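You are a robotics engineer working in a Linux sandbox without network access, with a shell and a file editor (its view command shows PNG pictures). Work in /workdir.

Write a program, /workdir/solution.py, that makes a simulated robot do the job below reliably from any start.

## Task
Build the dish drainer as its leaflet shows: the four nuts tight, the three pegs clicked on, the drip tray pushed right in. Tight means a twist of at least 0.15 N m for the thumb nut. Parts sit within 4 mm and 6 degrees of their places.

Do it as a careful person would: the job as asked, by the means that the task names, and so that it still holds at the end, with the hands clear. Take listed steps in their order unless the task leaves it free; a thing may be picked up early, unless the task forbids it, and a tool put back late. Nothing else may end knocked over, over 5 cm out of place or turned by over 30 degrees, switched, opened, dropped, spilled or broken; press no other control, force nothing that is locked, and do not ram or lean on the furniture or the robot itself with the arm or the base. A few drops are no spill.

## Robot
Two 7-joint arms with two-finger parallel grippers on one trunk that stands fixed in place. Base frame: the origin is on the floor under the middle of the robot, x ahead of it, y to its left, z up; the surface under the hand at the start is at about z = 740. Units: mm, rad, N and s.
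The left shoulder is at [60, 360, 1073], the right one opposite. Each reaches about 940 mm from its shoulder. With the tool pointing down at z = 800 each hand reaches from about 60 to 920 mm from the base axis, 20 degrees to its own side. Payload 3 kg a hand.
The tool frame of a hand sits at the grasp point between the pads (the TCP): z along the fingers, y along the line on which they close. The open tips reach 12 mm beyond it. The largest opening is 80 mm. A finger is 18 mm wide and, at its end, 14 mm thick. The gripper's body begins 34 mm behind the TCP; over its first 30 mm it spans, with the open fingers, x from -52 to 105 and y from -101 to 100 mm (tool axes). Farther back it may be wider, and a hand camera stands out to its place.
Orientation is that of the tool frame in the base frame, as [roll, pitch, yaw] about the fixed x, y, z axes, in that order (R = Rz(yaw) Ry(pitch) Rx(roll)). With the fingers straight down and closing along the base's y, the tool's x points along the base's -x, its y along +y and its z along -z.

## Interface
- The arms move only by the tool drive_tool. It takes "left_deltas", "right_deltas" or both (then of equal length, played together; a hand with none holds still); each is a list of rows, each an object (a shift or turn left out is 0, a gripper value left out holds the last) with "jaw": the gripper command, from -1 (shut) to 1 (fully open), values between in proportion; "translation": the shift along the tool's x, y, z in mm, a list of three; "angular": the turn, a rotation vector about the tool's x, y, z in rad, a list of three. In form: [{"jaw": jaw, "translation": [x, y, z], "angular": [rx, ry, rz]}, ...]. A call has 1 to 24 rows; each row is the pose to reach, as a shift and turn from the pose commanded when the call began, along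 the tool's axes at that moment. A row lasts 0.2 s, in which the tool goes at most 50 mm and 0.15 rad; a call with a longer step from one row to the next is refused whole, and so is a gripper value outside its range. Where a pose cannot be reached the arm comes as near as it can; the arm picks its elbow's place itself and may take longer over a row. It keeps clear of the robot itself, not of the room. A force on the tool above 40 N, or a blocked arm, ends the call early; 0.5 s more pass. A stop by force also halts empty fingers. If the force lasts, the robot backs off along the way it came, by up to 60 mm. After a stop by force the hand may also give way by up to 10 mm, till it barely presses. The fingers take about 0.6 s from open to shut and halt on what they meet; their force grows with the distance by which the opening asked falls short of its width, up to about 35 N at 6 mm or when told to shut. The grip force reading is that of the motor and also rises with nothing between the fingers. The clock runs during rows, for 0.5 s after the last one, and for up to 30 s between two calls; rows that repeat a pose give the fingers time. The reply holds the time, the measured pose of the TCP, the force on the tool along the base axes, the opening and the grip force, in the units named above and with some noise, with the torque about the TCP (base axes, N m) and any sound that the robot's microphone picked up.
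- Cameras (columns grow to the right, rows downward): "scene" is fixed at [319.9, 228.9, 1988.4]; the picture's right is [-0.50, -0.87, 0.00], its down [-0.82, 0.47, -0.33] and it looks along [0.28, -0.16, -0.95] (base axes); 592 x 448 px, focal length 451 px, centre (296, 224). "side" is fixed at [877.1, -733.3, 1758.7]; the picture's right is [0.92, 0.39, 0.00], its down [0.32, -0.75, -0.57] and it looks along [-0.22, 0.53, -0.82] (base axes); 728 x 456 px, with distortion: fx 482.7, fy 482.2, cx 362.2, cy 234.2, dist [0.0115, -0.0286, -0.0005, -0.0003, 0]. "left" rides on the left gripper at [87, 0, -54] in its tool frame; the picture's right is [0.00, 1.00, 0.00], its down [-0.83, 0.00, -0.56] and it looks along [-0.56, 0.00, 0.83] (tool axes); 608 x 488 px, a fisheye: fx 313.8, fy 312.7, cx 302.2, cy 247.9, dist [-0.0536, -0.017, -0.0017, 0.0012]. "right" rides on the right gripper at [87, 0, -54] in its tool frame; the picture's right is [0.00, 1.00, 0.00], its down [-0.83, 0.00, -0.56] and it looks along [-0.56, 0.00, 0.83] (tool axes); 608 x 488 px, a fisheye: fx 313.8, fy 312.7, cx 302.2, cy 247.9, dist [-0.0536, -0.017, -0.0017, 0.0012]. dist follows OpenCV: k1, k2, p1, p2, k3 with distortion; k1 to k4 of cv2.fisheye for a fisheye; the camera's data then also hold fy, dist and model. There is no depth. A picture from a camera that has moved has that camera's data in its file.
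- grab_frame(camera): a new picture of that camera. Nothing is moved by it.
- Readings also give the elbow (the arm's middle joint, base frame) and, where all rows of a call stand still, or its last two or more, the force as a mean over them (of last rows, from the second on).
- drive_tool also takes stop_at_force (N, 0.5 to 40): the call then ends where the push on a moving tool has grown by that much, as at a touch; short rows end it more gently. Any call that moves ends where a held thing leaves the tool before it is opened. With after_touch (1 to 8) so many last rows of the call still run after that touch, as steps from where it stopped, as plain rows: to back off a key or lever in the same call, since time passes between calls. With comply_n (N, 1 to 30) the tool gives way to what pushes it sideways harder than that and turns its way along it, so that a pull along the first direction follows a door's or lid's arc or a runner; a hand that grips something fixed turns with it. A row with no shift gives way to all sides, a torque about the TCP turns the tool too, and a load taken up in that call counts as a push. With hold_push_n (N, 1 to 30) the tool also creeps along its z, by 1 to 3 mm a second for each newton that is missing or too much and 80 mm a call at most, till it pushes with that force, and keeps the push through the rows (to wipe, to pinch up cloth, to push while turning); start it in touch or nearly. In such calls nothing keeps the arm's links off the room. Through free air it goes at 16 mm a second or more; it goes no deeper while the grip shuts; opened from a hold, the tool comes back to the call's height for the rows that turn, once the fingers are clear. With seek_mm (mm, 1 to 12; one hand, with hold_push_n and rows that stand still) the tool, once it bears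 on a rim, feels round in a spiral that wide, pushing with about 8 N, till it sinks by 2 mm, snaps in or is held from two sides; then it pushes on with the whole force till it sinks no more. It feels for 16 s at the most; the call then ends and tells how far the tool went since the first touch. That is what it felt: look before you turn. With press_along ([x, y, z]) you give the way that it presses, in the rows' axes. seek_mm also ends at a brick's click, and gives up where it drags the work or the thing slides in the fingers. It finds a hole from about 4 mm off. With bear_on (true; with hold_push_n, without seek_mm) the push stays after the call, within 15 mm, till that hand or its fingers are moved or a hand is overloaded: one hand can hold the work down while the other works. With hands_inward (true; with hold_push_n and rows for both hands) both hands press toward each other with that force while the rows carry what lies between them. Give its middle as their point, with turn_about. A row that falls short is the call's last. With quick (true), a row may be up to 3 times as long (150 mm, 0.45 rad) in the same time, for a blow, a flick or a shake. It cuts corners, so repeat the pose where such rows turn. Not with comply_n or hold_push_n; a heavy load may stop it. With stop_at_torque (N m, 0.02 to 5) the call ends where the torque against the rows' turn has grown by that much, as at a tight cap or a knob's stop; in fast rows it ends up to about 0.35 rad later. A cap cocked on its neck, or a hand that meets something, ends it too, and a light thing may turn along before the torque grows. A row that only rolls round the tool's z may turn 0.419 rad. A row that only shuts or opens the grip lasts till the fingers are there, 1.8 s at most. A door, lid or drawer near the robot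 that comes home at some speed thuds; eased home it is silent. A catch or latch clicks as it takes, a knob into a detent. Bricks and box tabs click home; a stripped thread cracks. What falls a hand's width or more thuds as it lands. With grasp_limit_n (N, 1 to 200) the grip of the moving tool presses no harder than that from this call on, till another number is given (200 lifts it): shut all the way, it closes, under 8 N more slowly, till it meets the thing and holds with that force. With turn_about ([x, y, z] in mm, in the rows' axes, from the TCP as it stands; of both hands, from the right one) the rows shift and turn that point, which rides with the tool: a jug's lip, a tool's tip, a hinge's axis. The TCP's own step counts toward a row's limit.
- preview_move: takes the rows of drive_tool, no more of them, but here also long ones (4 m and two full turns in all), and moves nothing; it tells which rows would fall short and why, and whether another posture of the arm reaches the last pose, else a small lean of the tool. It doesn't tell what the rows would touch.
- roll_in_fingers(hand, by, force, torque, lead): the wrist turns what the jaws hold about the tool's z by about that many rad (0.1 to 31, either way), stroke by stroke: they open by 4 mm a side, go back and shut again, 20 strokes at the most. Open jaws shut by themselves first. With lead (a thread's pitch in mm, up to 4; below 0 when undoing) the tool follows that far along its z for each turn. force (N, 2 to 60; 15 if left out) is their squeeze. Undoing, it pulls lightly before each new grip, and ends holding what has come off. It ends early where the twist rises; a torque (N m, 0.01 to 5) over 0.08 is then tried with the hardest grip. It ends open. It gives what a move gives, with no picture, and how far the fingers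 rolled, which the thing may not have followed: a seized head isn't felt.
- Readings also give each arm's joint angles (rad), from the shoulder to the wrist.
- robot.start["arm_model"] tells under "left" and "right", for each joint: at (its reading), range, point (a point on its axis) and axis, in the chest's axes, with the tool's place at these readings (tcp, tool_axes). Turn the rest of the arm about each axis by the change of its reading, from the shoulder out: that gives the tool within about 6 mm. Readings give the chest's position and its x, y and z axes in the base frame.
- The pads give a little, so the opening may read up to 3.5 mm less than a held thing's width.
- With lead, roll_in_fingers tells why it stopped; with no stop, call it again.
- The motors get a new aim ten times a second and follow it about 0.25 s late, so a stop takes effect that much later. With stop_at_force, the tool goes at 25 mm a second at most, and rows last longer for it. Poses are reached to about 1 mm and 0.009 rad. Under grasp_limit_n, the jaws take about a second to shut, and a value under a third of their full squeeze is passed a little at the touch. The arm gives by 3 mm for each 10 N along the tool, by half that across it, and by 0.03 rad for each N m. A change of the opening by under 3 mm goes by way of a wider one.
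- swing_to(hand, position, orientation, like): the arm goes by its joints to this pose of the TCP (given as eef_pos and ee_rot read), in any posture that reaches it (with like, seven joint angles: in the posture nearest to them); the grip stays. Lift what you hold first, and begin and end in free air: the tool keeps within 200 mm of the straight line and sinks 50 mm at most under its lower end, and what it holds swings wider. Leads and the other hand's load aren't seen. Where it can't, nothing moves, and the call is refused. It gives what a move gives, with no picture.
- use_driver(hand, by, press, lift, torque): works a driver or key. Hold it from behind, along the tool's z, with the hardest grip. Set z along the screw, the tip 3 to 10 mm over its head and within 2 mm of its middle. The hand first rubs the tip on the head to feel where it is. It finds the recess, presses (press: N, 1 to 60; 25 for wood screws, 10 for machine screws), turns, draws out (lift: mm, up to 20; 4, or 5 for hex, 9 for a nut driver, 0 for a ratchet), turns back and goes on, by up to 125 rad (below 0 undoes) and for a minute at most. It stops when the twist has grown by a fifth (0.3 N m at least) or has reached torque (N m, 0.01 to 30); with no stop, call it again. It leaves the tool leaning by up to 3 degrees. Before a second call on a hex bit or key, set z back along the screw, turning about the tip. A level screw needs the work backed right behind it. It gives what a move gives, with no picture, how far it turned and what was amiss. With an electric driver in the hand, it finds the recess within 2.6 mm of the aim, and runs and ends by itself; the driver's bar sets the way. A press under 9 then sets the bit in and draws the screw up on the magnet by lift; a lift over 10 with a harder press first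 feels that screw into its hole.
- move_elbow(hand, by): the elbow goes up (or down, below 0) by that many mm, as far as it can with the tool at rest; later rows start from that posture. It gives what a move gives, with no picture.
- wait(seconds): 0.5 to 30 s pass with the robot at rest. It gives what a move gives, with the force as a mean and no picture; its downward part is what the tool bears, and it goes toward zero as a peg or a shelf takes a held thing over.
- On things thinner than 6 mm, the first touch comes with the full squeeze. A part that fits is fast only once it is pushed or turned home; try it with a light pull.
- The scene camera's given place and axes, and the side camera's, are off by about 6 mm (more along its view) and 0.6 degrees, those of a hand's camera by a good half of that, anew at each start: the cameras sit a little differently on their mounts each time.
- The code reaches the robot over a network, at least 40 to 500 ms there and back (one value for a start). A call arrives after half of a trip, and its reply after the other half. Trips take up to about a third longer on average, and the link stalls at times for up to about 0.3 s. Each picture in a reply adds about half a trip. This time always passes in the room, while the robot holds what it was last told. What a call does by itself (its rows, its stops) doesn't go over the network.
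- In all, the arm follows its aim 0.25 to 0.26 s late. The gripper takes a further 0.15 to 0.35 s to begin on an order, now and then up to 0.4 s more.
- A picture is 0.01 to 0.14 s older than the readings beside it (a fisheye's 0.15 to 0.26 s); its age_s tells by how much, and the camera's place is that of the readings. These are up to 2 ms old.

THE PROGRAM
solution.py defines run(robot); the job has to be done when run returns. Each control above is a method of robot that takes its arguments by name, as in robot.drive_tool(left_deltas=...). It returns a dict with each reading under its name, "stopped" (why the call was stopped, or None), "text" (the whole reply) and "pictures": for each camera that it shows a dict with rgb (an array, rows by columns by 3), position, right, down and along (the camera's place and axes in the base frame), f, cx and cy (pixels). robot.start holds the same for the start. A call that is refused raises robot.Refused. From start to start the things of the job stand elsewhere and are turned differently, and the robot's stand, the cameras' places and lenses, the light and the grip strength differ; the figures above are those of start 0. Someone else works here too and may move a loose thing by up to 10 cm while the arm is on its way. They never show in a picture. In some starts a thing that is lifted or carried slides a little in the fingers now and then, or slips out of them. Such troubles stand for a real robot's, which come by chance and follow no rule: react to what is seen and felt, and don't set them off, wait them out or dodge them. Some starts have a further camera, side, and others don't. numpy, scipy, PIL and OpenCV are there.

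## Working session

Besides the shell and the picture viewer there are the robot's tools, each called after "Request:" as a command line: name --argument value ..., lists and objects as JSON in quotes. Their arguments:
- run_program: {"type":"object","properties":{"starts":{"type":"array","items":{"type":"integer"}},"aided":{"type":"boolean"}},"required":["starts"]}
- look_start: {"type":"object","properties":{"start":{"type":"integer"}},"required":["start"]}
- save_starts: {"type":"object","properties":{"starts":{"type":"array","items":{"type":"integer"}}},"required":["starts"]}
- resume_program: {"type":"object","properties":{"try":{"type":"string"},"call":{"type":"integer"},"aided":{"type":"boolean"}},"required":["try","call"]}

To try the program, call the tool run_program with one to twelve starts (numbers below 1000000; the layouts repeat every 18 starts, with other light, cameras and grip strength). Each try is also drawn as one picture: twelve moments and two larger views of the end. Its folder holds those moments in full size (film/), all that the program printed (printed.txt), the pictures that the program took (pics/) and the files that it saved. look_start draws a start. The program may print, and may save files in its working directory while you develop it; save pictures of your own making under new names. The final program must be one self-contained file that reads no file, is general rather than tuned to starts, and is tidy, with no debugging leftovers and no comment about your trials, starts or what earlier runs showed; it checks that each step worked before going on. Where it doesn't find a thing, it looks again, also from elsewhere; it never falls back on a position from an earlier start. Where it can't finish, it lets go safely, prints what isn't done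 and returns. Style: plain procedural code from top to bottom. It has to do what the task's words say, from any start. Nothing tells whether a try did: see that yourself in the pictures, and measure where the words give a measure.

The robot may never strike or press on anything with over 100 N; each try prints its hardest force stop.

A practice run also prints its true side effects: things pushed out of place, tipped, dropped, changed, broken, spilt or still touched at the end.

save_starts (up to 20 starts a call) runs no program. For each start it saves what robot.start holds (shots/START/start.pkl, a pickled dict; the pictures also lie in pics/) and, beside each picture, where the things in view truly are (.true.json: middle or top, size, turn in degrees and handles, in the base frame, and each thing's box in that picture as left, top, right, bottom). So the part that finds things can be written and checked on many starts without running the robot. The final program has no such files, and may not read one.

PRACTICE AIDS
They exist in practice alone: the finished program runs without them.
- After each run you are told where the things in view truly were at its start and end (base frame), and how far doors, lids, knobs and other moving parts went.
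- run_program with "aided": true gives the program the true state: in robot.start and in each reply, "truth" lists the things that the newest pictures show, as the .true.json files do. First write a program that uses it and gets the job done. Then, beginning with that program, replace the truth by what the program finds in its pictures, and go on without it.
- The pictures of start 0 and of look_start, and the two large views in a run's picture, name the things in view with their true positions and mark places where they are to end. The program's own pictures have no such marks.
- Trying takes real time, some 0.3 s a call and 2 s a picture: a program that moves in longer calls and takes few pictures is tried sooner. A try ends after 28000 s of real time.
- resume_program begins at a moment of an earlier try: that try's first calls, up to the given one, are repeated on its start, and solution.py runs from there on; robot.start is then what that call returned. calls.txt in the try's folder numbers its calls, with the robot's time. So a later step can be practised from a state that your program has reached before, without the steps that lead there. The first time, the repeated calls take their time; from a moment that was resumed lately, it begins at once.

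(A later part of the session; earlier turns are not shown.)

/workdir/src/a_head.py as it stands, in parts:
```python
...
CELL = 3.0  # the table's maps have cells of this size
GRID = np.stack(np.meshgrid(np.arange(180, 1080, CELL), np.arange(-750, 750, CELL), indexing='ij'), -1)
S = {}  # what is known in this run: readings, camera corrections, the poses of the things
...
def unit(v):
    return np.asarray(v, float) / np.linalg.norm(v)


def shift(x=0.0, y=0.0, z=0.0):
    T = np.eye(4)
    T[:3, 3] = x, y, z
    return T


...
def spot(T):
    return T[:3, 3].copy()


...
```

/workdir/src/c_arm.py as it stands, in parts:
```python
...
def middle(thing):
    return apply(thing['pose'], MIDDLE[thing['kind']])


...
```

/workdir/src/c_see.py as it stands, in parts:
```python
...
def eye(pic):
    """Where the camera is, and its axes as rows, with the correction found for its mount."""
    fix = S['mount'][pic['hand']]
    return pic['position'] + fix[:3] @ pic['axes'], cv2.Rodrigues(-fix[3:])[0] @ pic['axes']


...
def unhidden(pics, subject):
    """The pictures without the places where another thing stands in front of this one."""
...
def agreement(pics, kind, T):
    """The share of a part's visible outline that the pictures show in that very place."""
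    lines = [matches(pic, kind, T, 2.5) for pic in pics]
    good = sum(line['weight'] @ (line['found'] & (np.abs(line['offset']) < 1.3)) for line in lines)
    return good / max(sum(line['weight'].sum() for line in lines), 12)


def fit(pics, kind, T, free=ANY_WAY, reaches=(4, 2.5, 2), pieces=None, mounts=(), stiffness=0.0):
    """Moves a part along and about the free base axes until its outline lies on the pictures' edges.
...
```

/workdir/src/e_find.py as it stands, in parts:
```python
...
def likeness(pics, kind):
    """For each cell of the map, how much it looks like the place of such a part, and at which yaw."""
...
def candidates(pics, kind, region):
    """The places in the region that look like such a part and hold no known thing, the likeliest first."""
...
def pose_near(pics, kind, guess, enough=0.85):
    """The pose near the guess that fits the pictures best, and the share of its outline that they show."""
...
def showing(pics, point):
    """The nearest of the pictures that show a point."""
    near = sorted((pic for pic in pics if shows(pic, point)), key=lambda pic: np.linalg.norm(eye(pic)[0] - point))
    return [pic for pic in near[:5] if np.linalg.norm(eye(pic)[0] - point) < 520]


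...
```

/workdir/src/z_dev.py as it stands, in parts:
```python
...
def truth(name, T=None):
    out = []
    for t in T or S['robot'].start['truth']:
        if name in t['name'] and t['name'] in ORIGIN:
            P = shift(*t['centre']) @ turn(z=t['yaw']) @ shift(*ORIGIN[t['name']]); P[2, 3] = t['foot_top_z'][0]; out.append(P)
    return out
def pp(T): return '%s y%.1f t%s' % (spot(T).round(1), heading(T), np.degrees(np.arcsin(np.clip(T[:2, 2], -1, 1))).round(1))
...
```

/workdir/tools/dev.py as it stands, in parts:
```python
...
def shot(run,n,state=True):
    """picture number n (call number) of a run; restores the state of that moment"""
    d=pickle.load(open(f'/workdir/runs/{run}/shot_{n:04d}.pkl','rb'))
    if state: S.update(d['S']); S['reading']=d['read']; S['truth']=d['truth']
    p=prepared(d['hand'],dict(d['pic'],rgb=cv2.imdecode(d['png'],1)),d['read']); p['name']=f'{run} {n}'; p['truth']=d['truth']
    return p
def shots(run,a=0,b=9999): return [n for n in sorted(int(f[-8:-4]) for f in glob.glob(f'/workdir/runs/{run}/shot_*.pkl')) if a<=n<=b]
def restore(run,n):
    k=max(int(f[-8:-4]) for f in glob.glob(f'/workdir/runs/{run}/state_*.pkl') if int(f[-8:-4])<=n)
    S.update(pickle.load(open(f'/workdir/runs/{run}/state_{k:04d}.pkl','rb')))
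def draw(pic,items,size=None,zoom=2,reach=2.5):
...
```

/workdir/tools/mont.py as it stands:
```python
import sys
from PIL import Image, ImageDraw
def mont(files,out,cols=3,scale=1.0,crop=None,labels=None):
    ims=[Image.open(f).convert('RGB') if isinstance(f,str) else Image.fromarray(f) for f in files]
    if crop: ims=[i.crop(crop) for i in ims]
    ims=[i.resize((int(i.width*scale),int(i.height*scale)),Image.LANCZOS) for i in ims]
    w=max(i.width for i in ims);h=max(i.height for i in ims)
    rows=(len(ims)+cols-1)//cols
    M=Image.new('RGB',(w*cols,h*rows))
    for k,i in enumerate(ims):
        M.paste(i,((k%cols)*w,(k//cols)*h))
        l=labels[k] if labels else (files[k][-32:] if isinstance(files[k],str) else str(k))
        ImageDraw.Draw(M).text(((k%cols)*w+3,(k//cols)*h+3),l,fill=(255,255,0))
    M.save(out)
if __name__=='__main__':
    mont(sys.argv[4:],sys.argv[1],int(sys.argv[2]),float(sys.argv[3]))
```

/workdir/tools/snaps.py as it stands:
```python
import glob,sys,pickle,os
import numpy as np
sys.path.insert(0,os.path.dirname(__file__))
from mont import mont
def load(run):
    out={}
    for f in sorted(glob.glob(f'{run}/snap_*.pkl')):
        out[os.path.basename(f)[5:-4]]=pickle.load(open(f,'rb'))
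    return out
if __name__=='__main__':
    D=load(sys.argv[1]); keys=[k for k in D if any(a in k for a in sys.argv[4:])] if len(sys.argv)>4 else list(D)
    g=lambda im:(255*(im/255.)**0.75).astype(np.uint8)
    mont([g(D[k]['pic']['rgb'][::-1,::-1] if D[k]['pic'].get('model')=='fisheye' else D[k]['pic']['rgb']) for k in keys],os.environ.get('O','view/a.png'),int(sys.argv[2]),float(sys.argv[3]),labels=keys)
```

View /workdir/runs/022_start12/film.png

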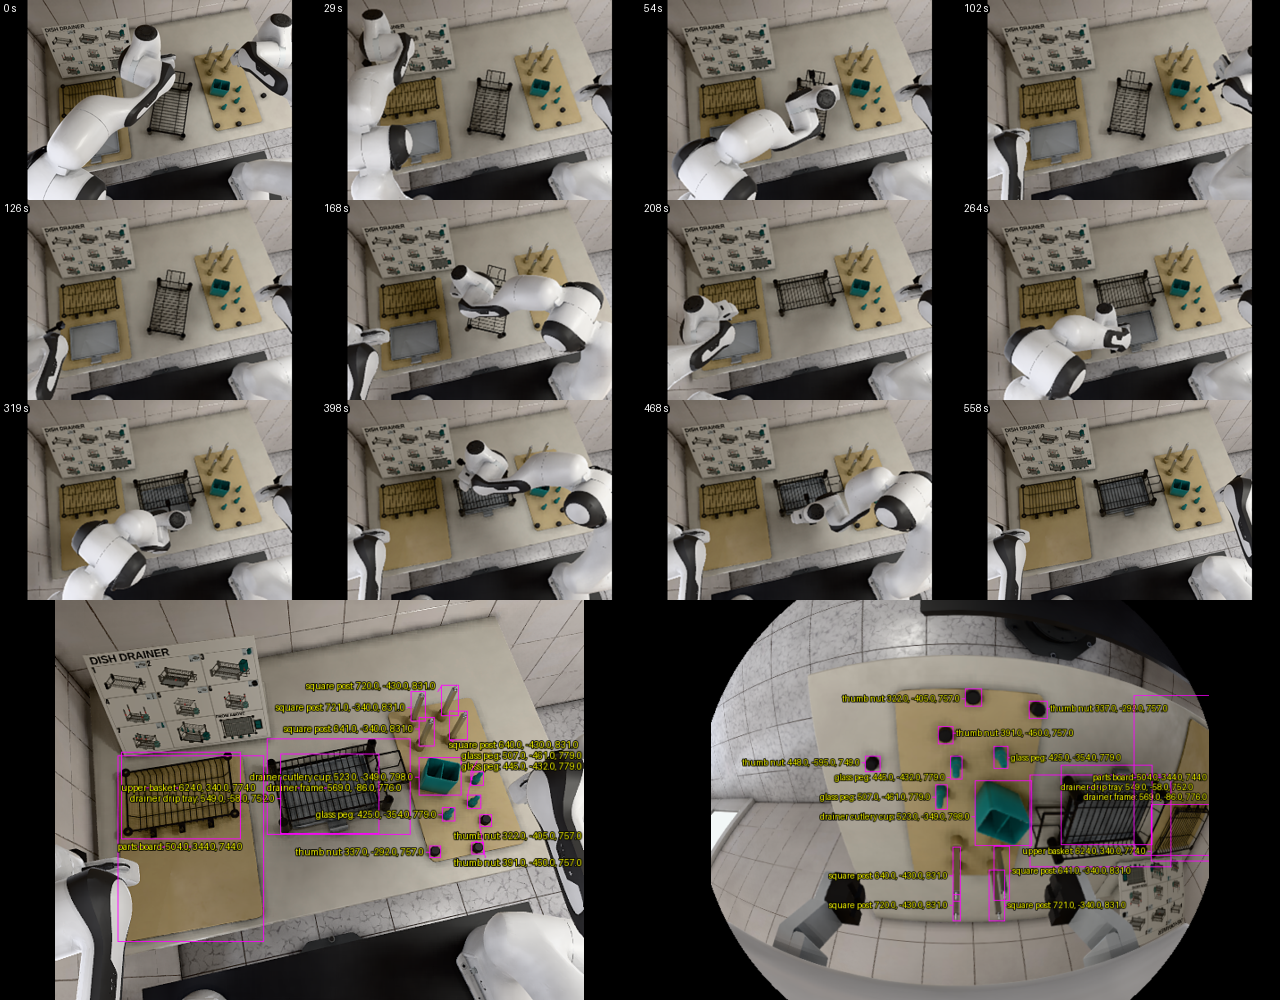

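```bash
cd /workdir && sed -n 1,12p runs/022_start12/calls.txt | cut -c1-300; sed -n 70,78p runs/022_start12/calls.txt | cut -c1-300; ls runs/022_start12 | head -80 | tr '\n' ' '; cat > /tmp/a.py <<'E'
import sys; sys.path.insert(0,'tools')
from dev import *
for run in ('022_start12','022_start3'):
  for n in shots(run):
    d=pickle.load(open(f'runs/{run}/shot_{n:04d}.pkl','rb')); r=d['read']
    print(n,d['hand'],'L',np.round(r['left_joint angles'],2),np.round(r['left_elbow']),np.round(r['left_eef_pos']),'R',np.round(r['right_joint angles'],2),np.round(r['right_elbow']))
E
python3 /tmp/a.py | cut -c1-220 | head -75
```

```text
1 4.0 s drive_tool
2 6.0 s drive_tool
3 6.2 s grab_frame
4 9.6 s drive_tool
5 9.7 s grab_frame
6 14.9 s drive_tool
7 15.0 s grab_frame
8 18.9 s drive_tool
9 19.1 s grab_frame
10 22.7 s drive_tool
11 25.2 s drive_tool
12 25.4 s grab_frame
70 192.6 s drive_tool
71 192.8 s grab_frame
72 197.9 s drive_tool
73 199.7 s drive_tool
74 201.2 s move_elbow
75 207.4 s drive_tool
76 207.6 s grab_frame
77 211.6 s drive_tool
78 211.7 s grab_frame
calls.txt film film.png pics printed.txt shot_0003.pkl shot_0005.pkl shot_0007.pkl shot_0009.pkl shot_0012.pkl shot_0014.pkl shot_0016.pkl shot_0018.pkl shot_0020.pkl shot_0022.pkl shot_0024.pkl shot_0028.pkl shot_0030.pkl shot_0033.pkl shot_0035.pkl shot_0037.pkl shot_0041.pkl shot_0043.pkl shot_0045.pkl shot_0047.pkl shot_0050.pkl shot_0052.pkl shot_0054.pkl shot_0062.pkl shot_0069.pkl shot_0071.pkl shot_0076.pkl shot_0078.pkl shot_0080.pkl shot_0086.pkl shot_0089.pkl shot_0091.pkl shot_0093.pkl shot_0096.pkl shot_0108.pkl shot_0110.pkl shot_0115.pkl shot_0129.pkl shot_0131.pkl shot_0133.pkl shot_0145.pkl shot_0147.pkl shot_0149.pkl shot_0159.pkl shot_0161.pkl shot_0163.pkl shot_0176.pkl shot_0178.pkl shot_0180.pkl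 shot_0191.pkl shot_0193.pkl shot_0195.pkl shot_0204.pkl shot_0207.pkl shot_0209.pkl shot_0217.pkl shot_0219.pkl shot_0221.pkl shot_0231.pkl shot_0233.pkl shot_0236.pkl shot_0238.pkl solution.py state_0000.pkl state_0047.pkl state_0071.pkl 3 right L [ 0.1  -0.96 -0.26  2.68 -0.22  1.41 -0.02] [-148.  403. 1322.] [ 329.  430. 1130.] R [-0.13 -0.18  0.04  2.4  -0.02  1.17 -0.08] [  87. -363. 1400.]
5 right L [ 0.1  -0.96 -0.26  2.68 -0.22  1.41 -0.02] [-148.  404. 1316.] [ 329.  430. 1130.] R [-0.05  0.45  0.12  1.59 -0.22  1.22 -0.9 ] [ 271. -360. 1321.]
7 right L [ 0.1  -0.96 -0.26  2.68 -0.22  1.41 -0.02] [-148.  404. 1316.] [ 329.  430. 1130.] R [0.19 0.11 0.04 2.1  0.25 0.95 1.4 ] [ 175. -338. 1379.]
9 right L [ 0.1  -0.96 -0.26  2.68 -0.22  1.41 -0.02] [-148.  404. 1316.] [ 329.  430. 1130.] R [ 0.37 -0.13  0.22  2.33  0.03  0.93  0.4 ] [  91. -330. 1395.]
12 left L [ 0.22 -0.18 -0.3   2.4  -0.08  1.18 -0.03] [  84.  382. 1399.] [ 470.  400. 1007.] R [ 0.01 -0.94 -0.2   2.68 -0.17  1.39 -0.08] [-149. -378. 1324.]
14 left L [ 0.2   0.45 -0.18  1.6  -0.08  1.2  -0.98] [ 270.  332. 1319.] [ 718.  355. 1013.] R [ 0.01 -0.94 -0.2   2.68 -0.17  1.39 -0.08] [-149. -378. 1324.]
16 left L [ 0.52  0.12 -0.29  2.09  0.29  0.96  1.36] [ 171.  325. 1378.] [ 599.  201. 1009.] R [ 0.01 -0.94 -0.2   2.68 -0.17  1.39 -0.08] [-149. -378. 1324.]
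18 left L [ 0.68 -0.12 -0.08  2.33 -0.02  0.93  0.44] [ 102.  337. 1398.] [ 466.   85. 1027.] R [ 0.01 -0.94 -0.2   2.68 -0.17  1.39 -0.08] [-149. -378. 1324.]
20 left L [ 0.85 -0.04  0.32  2.48 -0.7   0.63  1.73] [  86.  292. 1390.] [282. -77. 954.] R [ 0.01 -0.94 -0.2   2.68 -0.17  1.39 -0.08] [-149. -378. 1324.]
22 left L [ 0.61  0.35  0.21  1.88 -0.28  1.06 -0.78] [ 204.  241. 1339.] [498. -50. 960.] R [ 0.01 -0.94 -0.2   2.68 -0.17  1.39 -0.08] [-149. -378. 1324.]
24 left L [ 0.55  0.23  0.3   2.15 -0.74  0.59 -1.72] [ 176.  260. 1366.] [481. -78. 962.] R [ 0.01 -0.94 -0.2   2.68 -0.17  1.39 -0.08] [-149. -378. 1324.]
28 right L [-0.09 -0.93 -0.12  2.68 -0.1   1.39 -0.15] [-147.  350. 1326.] [ 330.  430. 1131.] R [ 0.92 -0.41 -0.89  2.76  0.2   0.55 -1.51] [  64. -462. 1384.]
30 right L [-0.09 -0.93 -0.12  2.68 -0.1   1.39 -0.15] [-147.  350. 1326.] [ 330.  430. 1131.] R [ 1.19  0.08 -0.63  2.36 -0.12  0.54 -2.48] [ 141. -292. 1384.]
33 right L [-0.09 -0.93 -0.12  2.68 -0.1   1.39 -0.15] [-147.  350. 1326.] [ 330.  430. 1131.] R [ 1.32  0.37 -0.93  2.02  0.6   1.32  0.44] [ 164. -218. 1349.]
35 right L [-0.09 -0.93 -0.12  2.68 -0.1   1.39 -0.15] [-147.  350. 1326.] [ 330.  430. 1131.] R [ 0.53 -0.55 -0.87  2.67 -0.53  0.92  1.48] [ -11. -473. 1373.]
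37 right L [-0.09 -0.93 -0.12  2.68 -0.1   1.39 -0.15] [-147.  350. 1326.] [ 330.  430. 1131.] R [ 0.58 -0.21 -0.88  2.45 -0.22  0.83  1.96] [  83. -418. 1394.]
41 left L [ 0.02  0.44 -0.04  1.83  0.03  0.67 -0.04] [ 271.  359. 1322.] [746. 374. 958.] R [ 0.01 -0.95 -0.21  2.69 -0.17  1.39 -0.08] [-147. -377. 1328.]
43 left L [ 0.38  0.34 -0.15  1.73 -0.15  0.95  1.02] [ 236.  302. 1346.] [ 717.  220. 1040.] R [ 0.01 -0.95 -0.21  2.69 -0.17  1.39 -0.08] [-147. -377. 1328.]
45 left L [-0.09 -0.6  -0.32  2.86 -0.23  0.87  1.9 ] [ -56.  374. 1377.] [367. 482. 987.] R [ 0.01 -0.95 -0.21  2.69 -0.17  1.39 -0.08] [-147. -377. 1328.]
47 left L [-0.   -0.77  0.18  2.83 -0.09  1.14  1.9 ] [-103.  345. 1358.] [ 353.  341. 1039.] R [ 0.01 -0.95 -0.21  2.69 -0.17  1.39 -0.08] [-147. -377. 1328.]
50 right L [ 0.32 -1.02 -0.42  2.66 -0.36  1.47  0.13] [-150.  465. 1303.] [ 330.  430. 1131.] R [ 0.49 -0.11  0.11  2.56  0.03  0.7  -0.12] [  96. -329. 1397.]
52 right L [ 0.32 -1.02 -0.42  2.66 -0.36  1.47  0.13] [-150.  465. 1303.] [ 330.  430. 1131.] R [ 0.45  0.06  0.04  2.35 -0.    0.74 -1.61] [ 148. -312. 1385.]
54 right L [ 0.32 -1.02 -0.42  2.66 -0.36  1.47  0.13] [-150.  465. 1303.] [ 330.  430. 1131.] R [ 0.6   0.55  0.12  1.9  -0.19  0.9  -1.92] [ 251. -221. 1300.]
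62 right L [ 0.32 -1.02 -0.42  2.66 -0.36  1.47  0.13] [-150.  465. 1303.] [ 330.  430. 1131.] R [ 0.57  0.49  0.13  1.94 -0.2   0.91 -1.92] [ 244. -232. 1314.]
69 right L [ 0.32 -1.02 -0.42  2.66 -0.36  1.46  0.13] [-150.  465. 1303.] [ 330.  430. 1131.] R [ 0.44  0.23 -0.    2.11  0.    0.8  -1.32] [ 202. -294. 1363.]
71 right L [ 0.32 -1.02 -0.42  2.66 -0.36  1.46  0.13] [-150.  465. 1303.] [ 330.  430. 1131.] R [ 0.67  0.14 -0.07  2.24  0.01  0.76  0.59] [ 162. -288. 1374.]
76 left L [ 0.78 -0.27 -0.86  2.74 -0.36  0.61 -2.55] [  80.  427. 1391.] [449. 366. 915.] R [ 0.24 -1.   -0.36  2.68 -0.3   1.44  0.07] [-150. -441. 1306.]
78 left L [ 0.34 -0.41 -0.56  2.92 -0.36  0.61 -1.27] [  14.  423. 1392.] [389. 402. 914.] R [ 0.24 -1.   -0.36  2.68 -0.3   1.44  0.07] [-150. -441. 1306.]
80 left L [ 0.14  0.14 -0.41  2.69 -0.06  0.62 -0.25] [ 183.  373. 1376.] [390. 466. 815.] R [ 0.24 -1.   -0.36  2.68 -0.3   1.44  0.07] [-150. -441. 1306.]
86 left L [ 0.18  0.12 -0.46  2.74 -0.08  0.6  -0.26] [ 178.  375. 1380.] [372. 468. 812.] R [ 0.24 -1.   -0.36  2.68 -0.3   1.44  0.07] [-150. -441. 1306.]
89 left L [0.7  0.36 0.07 2.51 0.44 0.53 0.36] [ 199.  232. 1342.] [340.  64. 771.] R [ 0.24 -1.   -0.36  2.68 -0.3   1.44  0.07] [-150. -441. 1306.]
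91 left L [ 0.72  0.32  0.03  1.97 -0.02  0.85  0.4 ] [ 193.  236. 1348.] [508. -54. 951.] R [ 0.24 -1.   -0.36  2.68 -0.3   1.44  0.07] [-150. -441. 1306.]
93 left L [ 0.48  0.4   0.15  1.84 -0.08  0.9  -1.07] [ 229.  256. 1336.] [580. -12. 951.] R [ 0.24 -1.   -0.36  2.68 -0.3   1.44  0.07] [-150. -441. 1306.]
96 left L [0.59 0.35 0.17 2.52 0.3  0.51 0.47] [ 204.  247. 1344.] [340.  64. 776.] R [ 0.23 -1.   -0.36  2.68 -0.3   1.44  0.07] [-150. -441. 1306.]
108 right L [ 0.07 -0.96 -0.25  2.68 -0.2   1.41 -0.04] [-149.  397. 1319.] [ 328.  431. 1131.] R [ 0.83 -0.09 -0.12  2.67 -0.02  0.56  0.03] [ 102. -326. 1396.]
110 right L [ 0.07 -0.96 -0.25  2.68 -0.2   1.41 -0.04] [-149.  397. 1319.] [ 329.  431. 1131.] R [ 0.83  0.04 -0.01  2.52  0.    0.59  1.51] [ 124. -290. 1386.]
115 left L [ 1.01  0.32  0.02  2.48 -0.8   0.3  -1.34] [ 155.  210. 1345.] [289. -55. 807.] R [ 0.02 -0.95 -0.22  2.69 -0.18  1.39 -0.08] [-151. -382. 1322.]
129 right L [-0.03 -0.94 -0.18  2.69 -0.14  1.38 -0.11] [-149.  369. 1324.] [ 330.  430. 1129.] R [ 0.47  0.2   0.07  2.29 -0.03  0.65 -0.14] [ 184. -290. 1365.]
131 right L [-0.03 -0.94 -0.18  2.69 -0.14  1.38 -0.11] [-149.  369. 1324.] [ 330.  430. 1129.] R [ 0.23  0.34  0.23  2.09 -0.11  0.73 -1.56] [ 231. -298. 1344.]
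133 right L [-0.03 -0.94 -0.18  2.69 -0.14  1.38 -0.11] [-149.  369. 1324.] [ 330.  430. 1129.] R [ 0.49  0.33  0.11  2.49 -0.96  0.21 -1.61] [ 213. -266. 1346.]
145 right L [-0.03 -0.94 -0.18  2.69 -0.14  1.38 -0.11] [-149.  369. 1324.] [ 330.  430. 1129.] R [ 0.2   0.35  0.26  2.08 -0.14  0.73 -1.55] [ 237. -302. 1342.]
147 right L [-0.03 -0.94 -0.18  2.69 -0.14  1.38 -0.11] [-149.  369. 1324.] [ 330.  430. 1129.] R [ 0.08  0.54  0.52  1.85 -0.36  0.84 -3.05] [ 279. -301. 1310.]
149 right L [-0.03 -0.94 -0.18  2.69 -0.14  1.38 -0.11] [-149.  369. 1324.] [ 330.  430. 1129.] R [ 0.36  0.35  0.23  2.46 -1.02  0.25 -1.58] [ 225. -278. 1341.]
159 right L [-0.03 -0.94 -0.18  2.69 -0.14  1.38 -0.11] [-149.  369. 1324.] [ 330.  430. 1129.] R [ 0.1   0.36  0.36  2.08 -0.18  0.73 -1.52] [ 240. -309. 1342.]
161 right L [-0.03 -0.94 -0.18  2.69 -0.14  1.38 -0.11] [-149.  369. 1324.] [ 330.  430. 1129.] R [-0.03  0.57  0.65  1.85 -0.44  0.86 -3.01] [ 288. -315. 1304.]
163 right L [-0.03 -0.94 -0.18  2.69 -0.14  1.38 -0.11] [-149.  369. 1324.] [ 330.  430. 1129.] R [ 0.25  0.37  0.34  2.45 -1.07  0.29 -1.56] [ 235. -284. 1338.]
176 right L [-0.03 -0.94 -0.18  2.69 -0.14  1.38 -0.11] [-149.  369. 1324.] [ 330.  430. 1129.] R [ 0.01  0.37  0.45  2.08 -0.23  0.73 -1.48] [ 245. -323. 1341.]
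178 right L [-0.03 -0.94 -0.18  2.69 -0.14  1.38 -0.11] [-149.  369. 1324.] [ 330.  430. 1129.] R [-0.09  0.61  0.73  1.83 -0.51  0.89 -2.97] [ 294. -326. 1301.]
180 right L [-0.03 -0.94 -0.18  2.69 -0.14  1.38 -0.11] [-149.  369. 1324.] [ 330.  430. 1129.] R [ 0.14  0.37  0.43  2.46 -1.12  0.31 -1.53] [ 236. -302. 1338.]
191 right L [-0.03 -0.94 -0.18  2.69 -0.14  1.38 -0.11] [-149.  369. 1324.] [ 330.  430. 1129.] R [-0.08  0.39  0.54  2.07 -0.3   0.75 -1.44] [ 250. -332. 1338.]
193 right L [-0.03 -0.94 -0.18  2.69 -0.14  1.38 -0.11] [-149.  369. 1324.] [ 330.  430. 1129.] R [-0.16  0.64  0.8   1.84 -0.58  0.92 -2.93] [ 302. -339. 1292.]
195 right L [-0.03 -0.94 -0.18  2.69 -0.14  1.38 -0.11] [-149.  369. 1324.] [ 330.  430. 1129.] R [ 0.08  0.4   0.5   2.44 -1.19  0.32 -1.51] [ 245. -304. 1338.]
204 right L [-0.03 -0.94 -0.18  2.69 -0.14  1.38 -0.11] [-149.  369. 1324.] [ 330.  430. 1129.] R [-0.13  0.41  0.6   2.06 -0.34  0.75 -1.42] [ 252. -337. 1337.]
207 right L [-0.03 -0.94 -0.18  2.69 -0.14  1.38 -0.11] [-149.  369. 1324.] [ 330.  431. 1129.] R [ 0.14  0.53  0.46  1.83 -0.3   0.85 -3.09] [ 279. -292. 1307.]
209 right L [-0.03 -0.94 -0.18  2.69 -0.14  1.38 -0.11] [-149.  369. 1324.] [ 330.  430. 1129.] R [ 0.47  0.35  0.13  2.46 -0.97  0.22 -1.62] [ 220. -267. 1340.]
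217 right L [-0.03 -0.94 -0.18  2.69 -0.14  1.38 -0.11] [-149.  369. 1324.] [ 330.  430. 1129.] R [ 0.18  0.36  0.27  2.05 -0.13  0.74 -1.56] [ 240. -306. 1344.]
219 right L [-0.03 -0.94 -0.18  2.69 -0.14  1.38 -0.11] [-149.  369. 1324.] [ 330.  430. 1129.] R [ 0.06  0.55  0.54  1.84 -0.36  0.85 -3.06] [ 282. -306. 1306.]
221 right L [-0.03 -0.94 -0.18  2.69 -0.14  1.38 -0.11] [-149.  369. 1324.] [ 330.  430. 1129.] R [ 0.34  0.35  0.24  2.47 -1.04  0.24 -1.58] [ 227. -280. 1345.]
231 right L [-0.03 -0.94 -0.18  2.69 -0.14  1.38 -0.11] [-149.  369. 1324.] [ 330.  430. 1129.] R [ 0.09  0.37  0.36  2.06 -0.19  0.74 -1.52] [ 241. -315. 1341.]
233 right L [-0.03 -0.94 -0.18  2.69 -0.14  1.38 -0.11] [-149.  369. 1324.] [ 330.  430. 1129.] R [-0.04  0.58  0.65  1.84 -0.45  0.87 -3.01] [ 287. -319. 1301.]
236 right L [-0.03 -0.94 -0.18  2.69 -0.14  1.38 -0.11] [-149.  369. 1324.] [ 330.  430. 1129.] R [-0.04  0.58  0.66  1.84 -0.45  0.87 -3.01] [ 291. -319. 1301.]
238 right L [-0.03 -0.94 -0.18  2.69 -0.14  1.38 -0.11] [-149.  369. 1324.] [ 330.  430. 1129.] R [ 0.04  0.42  0.43  1.99 -0.25  0.77 -1.83] [ 257. -321. 1331.]
3 right L [ 0.06 -0.95 -0.23  2.68 -0.19  1.4  -0.04] [-149.  390. 1323.] [ 330.  429. 1130.] R [-0.05 -0.18 -0.04  2.41 -0.03  1.18 -0.07] [  85. -366. 1401.]
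5 right L [ 0.06 -0.95 -0.24  2.68 -0.19  1.4  -0.04] [-149.  390. 1323.] [ 330.  429. 1130.] R [ 0.    0.44  0.05  1.6  -0.18  1.21 -0.92] [ 266. -356. 1321.]
7 right L [ 0.06 -0.95 -0.23  2.68 -0.19  1.4  -0.04] [-149.  390. 1323.] [ 331.  429. 1130.] R [ 0.26  0.12 -0.02  2.09  0.26  0.96  1.39] [ 175. -334. 1377.]
9 right L [ 0.06 -0.95 -0.23  2.68 -0.19  1.4  -0.04] [-149.  390. 1323.] [ 330.  429. 1130.] R [ 0.43 -0.12  0.16  2.33  0.02  0.93  0.4 ] [  93. -329. 1399.]
12 left L [ 0.17 -0.18 -0.25  2.4  -0.07  1.17 -0.03] [  88.  376. 1397.] [ 470.  399. 1005.] R [ 0.06 -0.94 -0.24  2.68 -0.2   1.4  -0.04] [-147. -394. 1323.]
14 left L [ 0.16  0.44 -0.14  1.6  -0.1   1.2  -0.97] [ 270.  338. 1321.] [ 718.  354. 1013.] R [ 0.06 -0.94 -0.24  2.68 -0.2   1.4  -0.04] [-147. -394. 1323.]
16 left L [ 0.44  0.11 -0.21  2.1   0.29  0.96  1.37] [ 173.  324. 1378.] [ 599.  201. 1010.] R [ 0.06 -0.94 -0.24  2.68 -0.2   1.4  -0.04] [-147. -394. 1323.]
18 left L [ 0.6  -0.12 -0.    2.33  0.    0.93  0.42] [  97.  337. 1396.] [ 465.   84. 1026.] R [ 0.06 -0.94 -0.24  2.68 -0.2   1.4  -0.04] [-147. -394. 1322.]
20 left L [ 0.6  -0.19  0.17  2.74 -0.66  0.24  1.05] [  68.  336. 1397.] [370.  34. 955.] R [ 0.06 -0.94 -0.24  2.68 -0.2   1.4  -0.04] [-146. -394. 1324.]
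22 left L [0.52 0.42 0.17 1.81 0.18 0.9  1.6 ] [ 232.  248. 1328.] [555. -64. 959.] R [ 0.06 -0.94 -0.24  2.68 -0.2   1.4  -0.04] [-146. -394. 1324.]
25 left L [ 0.45  0.52  0.41  1.67 -0.66  1.22 -0.96] [ 249.  234. 1309.] [564. -50. 961.] R [ 0.06 -0.94 -0.24  2.68 -0.2   1.4  -0.04] [-146. -394. 1324.]
28 right L [-0.13 -0.93 -0.09  2.69 -0.08  1.38 -0.17] [-146.  338. 1324.] [ 330.  430. 1130.] R [ 1.1  -0.07 -0.94  2.49  0.63  0.64 -1.74] [ 132. -366. 1390.]
30 right L [-0.13 -0.93 -0.09  2.69 -0.08  1.38 -0.17] [-146.  338. 1324.] [ 330.  430. 1130.] R [ 1.2   0.36 -0.67  2.04  0.18  0.65 -2.69] [ 169. -218. 1344.]
```

```bash
cd /workdir && cat > /tmp/a.py <<'E'
import sys; sys.path.insert(0,'tools')
from dev import *
run='022_start12'
restore(run,47)
ns=shots(run,0,33); st=dict(S)
S['calibrated']=False
pics=[shot(run,n,False) for n in ns]
S['things']=[t for t in S['things'] if t['kind']!='holder'][:-1]
sc,_=likeness(pics,'nut')
for k,g in zip(range(8),candidates(pics,'nut',S['off_table']<200)):
    c=np.round((spot(g)[:2]-GRID[0,0])/CELL).astype(int)
    thing={'kind':'nut','pose':g}; near=unhidden(showing(pics,middle(thing)),thing)
    T,sh=pose_near(near,'nut',g,0.7) if near else (g,0)
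    print(spot(g),sc[c[0],c[1]],len(near),[p['name'][-2:] for p in near],pp(T),sh)
im=np.clip(sc/0.3*255,0,255).astype(np.uint8)[::-1,::-1]
tiles=[cv2.resize(p['rgb'],None,fx=.8,fy=.8)[::-1,::-1] for p in pics[:4]]
im=cv2.cvtColor(cv2.resize(im,(972,583)),cv2.COLOR_GRAY2RGB)
out=np.vstack([im,np.hstack(tiles[:2]),np.hstack(tiles[2:])])
cv2.imwrite('view/a.png',out[...,::-1])
E
export OMP_NUM_THREADS=1; python3 /tmp/a.py
```

```text
[ 447.  -591.   740.4] 0.36302814 1 [' 3'] [ 448.7 -595.1  740.4] y0.0 t[0. 0.] 1.0000000000000002
[ 180.  -459.   740.4] 0.21653464 0 [] [ 180.  -459.   740.4] y0.0 t[0. 0.] 0
[ 228.  -417.   740.4] 0.18596128 0 [] [ 228.  -417.   740.4] y0.0 t[0. 0.] 0
[903.  375.  740.4] 0.16756378 1 ['14'] [920.1 371.6 722.6] y16.2 t[-10.4  -0. ] 0.7918746911172524
[ 231.  -393.   740.4] 0.1624827 0 [] [ 231.  -393.   740.4] y0.0 t[0. 0.] 0
[312.  579.  740.4] 0.14428577 1 ['12'] [296.6 606.7 727.2] y-88.5 t[ -0.1 -68. ] 0.5029140760551641
[861.  345.  740.4] 0.1356701 1 ['14'] [887.  332.9 709.8] y-3.4 t[-25.1  26.7] 0.8092409377283076
[225.  126.  740.4] 0.13510095 1 ['22'] [234.  115.1 750.7] y127.1 t[-44.1  -0.6] 0.34600669299278325
```

View /workdir/view/a.png

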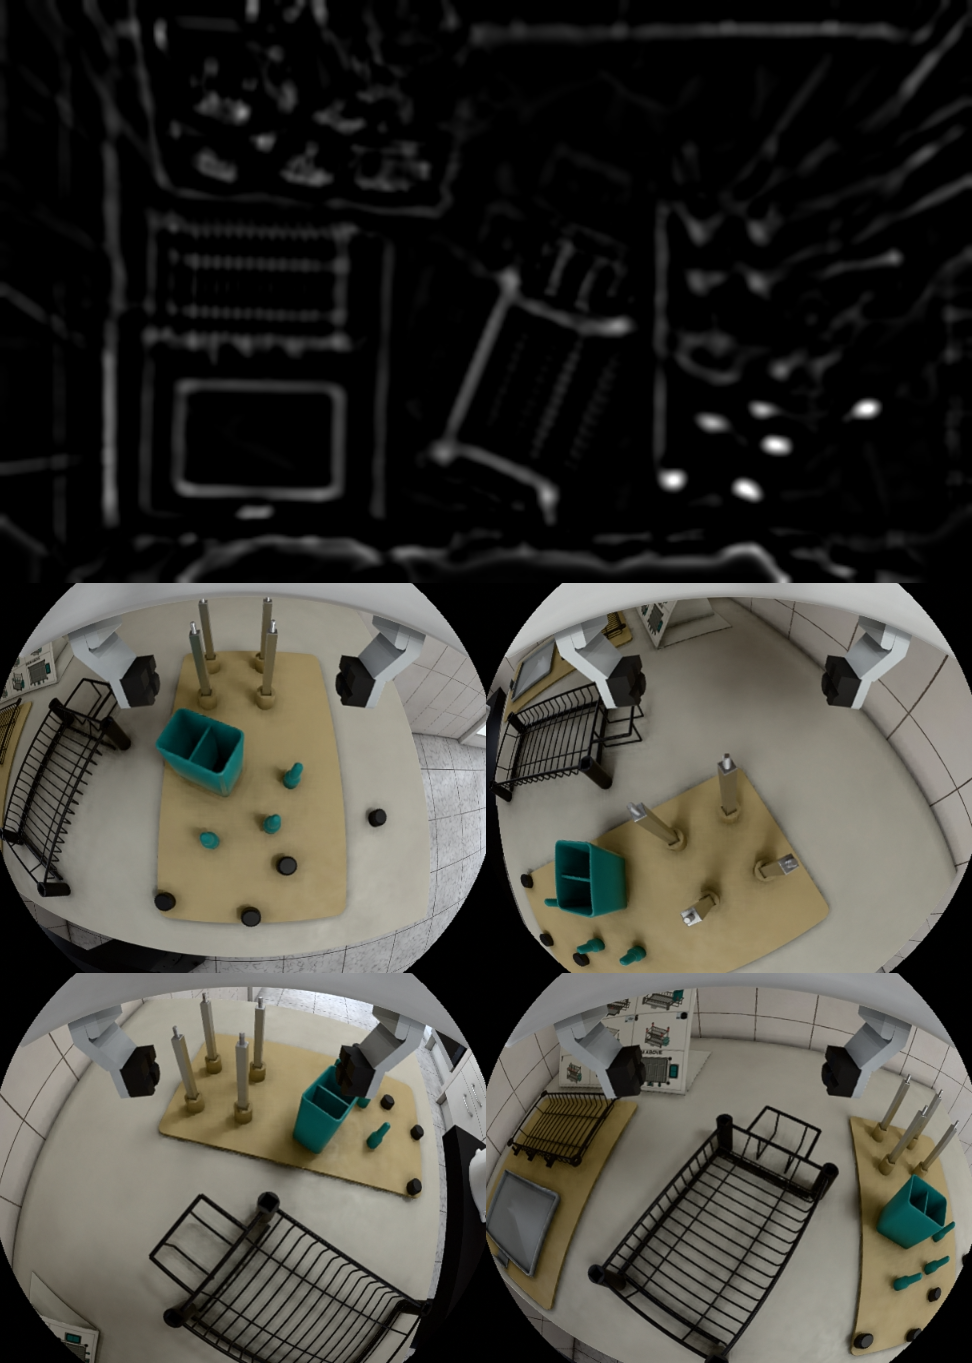

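```bash
cd /workdir && cat > /tmp/a.py <<'E'
import sys; sys.path.insert(0,'tools')
from dev import *
run='022_start12'
restore(run,47)
ns=shots(run,0,47); st=dict(S)
pics=[shot(run,n,False) for n in ns]
S['things']=[t for t in S['things'] if t['kind']!='holder'][:-1]
g=shift(447,-591,740.4)
thing={'kind':'nut','pose':g}; near=unhidden(showing(pics,middle(thing)),thing)
print([(p['name'],unit(eye(p)[0]-middle(thing)),eye(p)[0]) for p in near])
T,sh=pose_near(near,'nut',g,0.7); print(pp(T),sh)
cv2.imwrite('view/a.png',np.vstack([np.hstack([draw(p,[('nut',T)],zoom=1) for p in pics[k:k+2]]) for k in (-6,-4,-2)])[...,::-1])
E
export OMP_NUM_THREADS=1; python3 /tmp/a.py
```

```text
[('022_start12 37', array([0.29, 0.48, 0.83]), array([ 547.52, -423.99, 1038.75])), ('022_start12 35', array([-0.1 ,  0.55,  0.83]), array([ 413.45, -397.01, 1039.04])), ('022_start12 3', array([-0.12,  0.5 ,  0.86]), array([ 402.69, -398.14, 1078.1 ]))]
[ 448.8 -595.1  740.4] y0.0 t[0. 0.] 1.0000000000000002Traceback (most recent call last):
  File "/tmp/a.py", line 12, in <module>
    cv2.imwrite('view/a.png',np.vstack([np.hstack([draw(p,[('nut',T)],zoom=1) for p in pics[k:k+2]]) for k in (-6,-4,-2)])[...,::-1])
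                                        ~~~~~~~~~^^^^^^^^^^^^^^^^^^^^^^^^^^^^^^^^^^^^^^^^^^^^^^^^^^^
    return _nx.concatenate(arrs, 1, dtype=dtype, casting=casting)
           ~~~~~~~~~~~~~~~^^^^^^^^^^^^^^^^^^^^^^^^^^^^^^^^^^^^^^^
ValueError: need at least one array to concatenate
```

View /workdir/view/a.png

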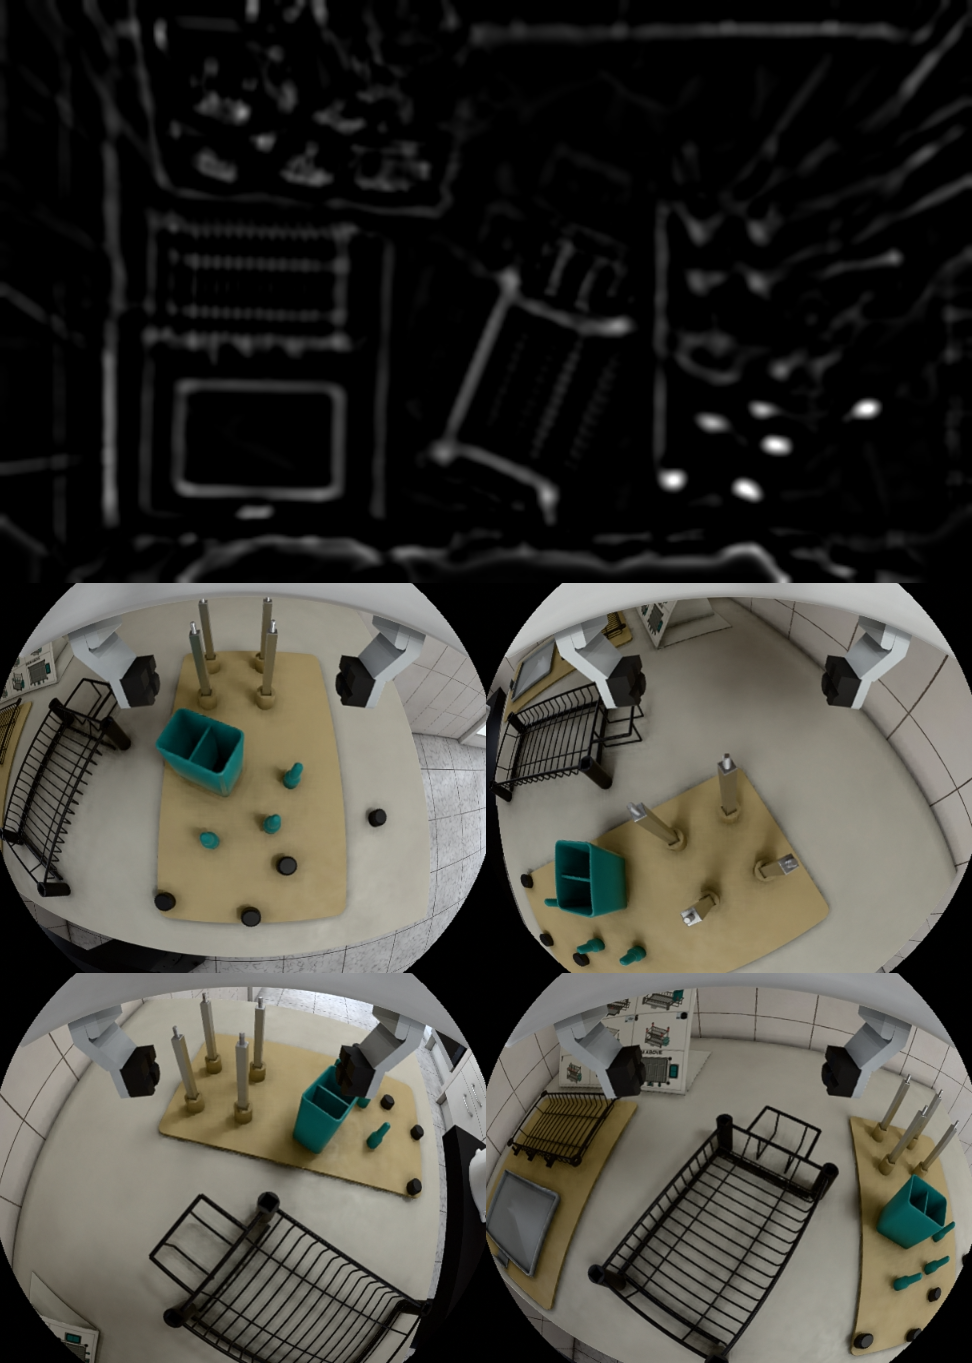

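```bash
cd /workdir && cat > /tmp/a.py <<'E'
import sys; sys.path.insert(0,'tools')
from dev import *
tiles=[]
for run,n in (('022_start3',67),('022_start3',85),('022_start3',154),('022_start3',156),('022_start12',89),('022_start12',231)):
    n=shots(run,0,n)[-1]; p=shot(run,n)
    tr=[t for t in S['things'] if t['kind']=='tray'][0]
    q=unhidden([p],tr)
    T=fit(q,'tray',tr['pose'],(0,1),(5,3,2))
    print(run,n,pp(tr['pose']),pp(T),agreement(q,'tray',tr['pose']),agreement(q,'tray',T),[pp(x) for x in truth('tray',p['truth'])],[pp(x) for x in truth('frame',p['truth'])])
    tiles.append(cv2.resize(draw(q[0],[('tray',T)],zoom=2),None,fx=.6,fy=.6,interpolation=cv2.INTER_AREA))
cv2.imwrite('view/a.png',np.vstack([np.hstack(tiles[k:k+2]) for k in (0,2,4)])[...,::-1])
E
export OMP_NUM_THREADS=1; python3 /tmp/a.py; grep -n "#8[5-9]" runs/022_start3/printed.txt | cut -c1-250
```

```text
022_start3 65 [469.8 378.8 748.9] y-85.1 t[0.  0.3] [470.2 378.9 748.9] y-85.1 t[0.  0.3] 0.9028391728880089 0.9064605570353919 ['[469.9 378.4 748. ] y-85.0 t[0. 0.]'] ['[568.2   0.1 740. ] y-72.0 t[0. 0.]']
022_start3 85 [377.9 -60.7 753.3] y-72.7 t[-0.  -0.2] [377.9 -60.6 753.3] y-72.7 t[-0.  -0.2] 0.8350710191755565 0.8400734611319721 ['[376.3 -61.3 753. ] y-73.0 t[0. 0.]'] ['[568.2   0.1 740. ] y-72.0 t[0. 0.]']
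022_start3 154 [570.2   0.1 738.9] y-72.5 t[ 0.3 -0.1] [569.6   1.  738.9] y-72.5 t[ 0.3 -0.1] 0.6479324565857302 0.7025301848449769 ['[569.3  -1.3 740. ] y-73.0 t[0. 0.]'] ['[568.2   0.1 740. ] y-72.0 t[0. 0.]']
022_start3 156 [570.2   0.1 738.9] y-72.5 t[ 0.3 -0.1] [571.8  -1.1 738.9] y-72.5 t[ 0.3 -0.1] 0.4575527799728857 0.7514942890133263 ['[569.3  -1.3 740. ] y-73.0 t[0. 0.]'] ['[568.2   0.1 740. ] y-72.0 t[0. 0.]']
022_start12 89 [369.6 -55.7 755.6] y-90.3 t[-0.1  0. ] [369.4 -55.8 755.6] y-90.3 t[-0.1  0. ] 0.7219827754672125 0.6625875868800828 ['[369. -56. 752.] y-90.0 t[0. 0.]'] ['[568.  -55.5 740. ] y-90.0 t[0. 0.]']
022_start12 231 [566.1 -60.6 740.4] y-90.1 t[ 0.1 -0.2] [566.9 -59.2 740.4] y-90.1 t[ 0.1 -0.2] 0.33986813343586786 0.4609605338763483 ['[565.  -57.7 740. ] y-89.0 t[0. 0.]'] ['[568.5 -57.5 740. ] y-89.0 t[0. 0.]']
22: 228.3 #85  regard [ 0.   0.1 -0.8] y-0.0 t[0.4 0.2] 0.95 ERR [ 1.8  0.4 -1.4] y0 tilt 0
23: 228.3 #85  drainer [-0.4  0.7  0. ] y-0.4 t[0. 0.] 1
25: 232.9 #88  RECOVER
```

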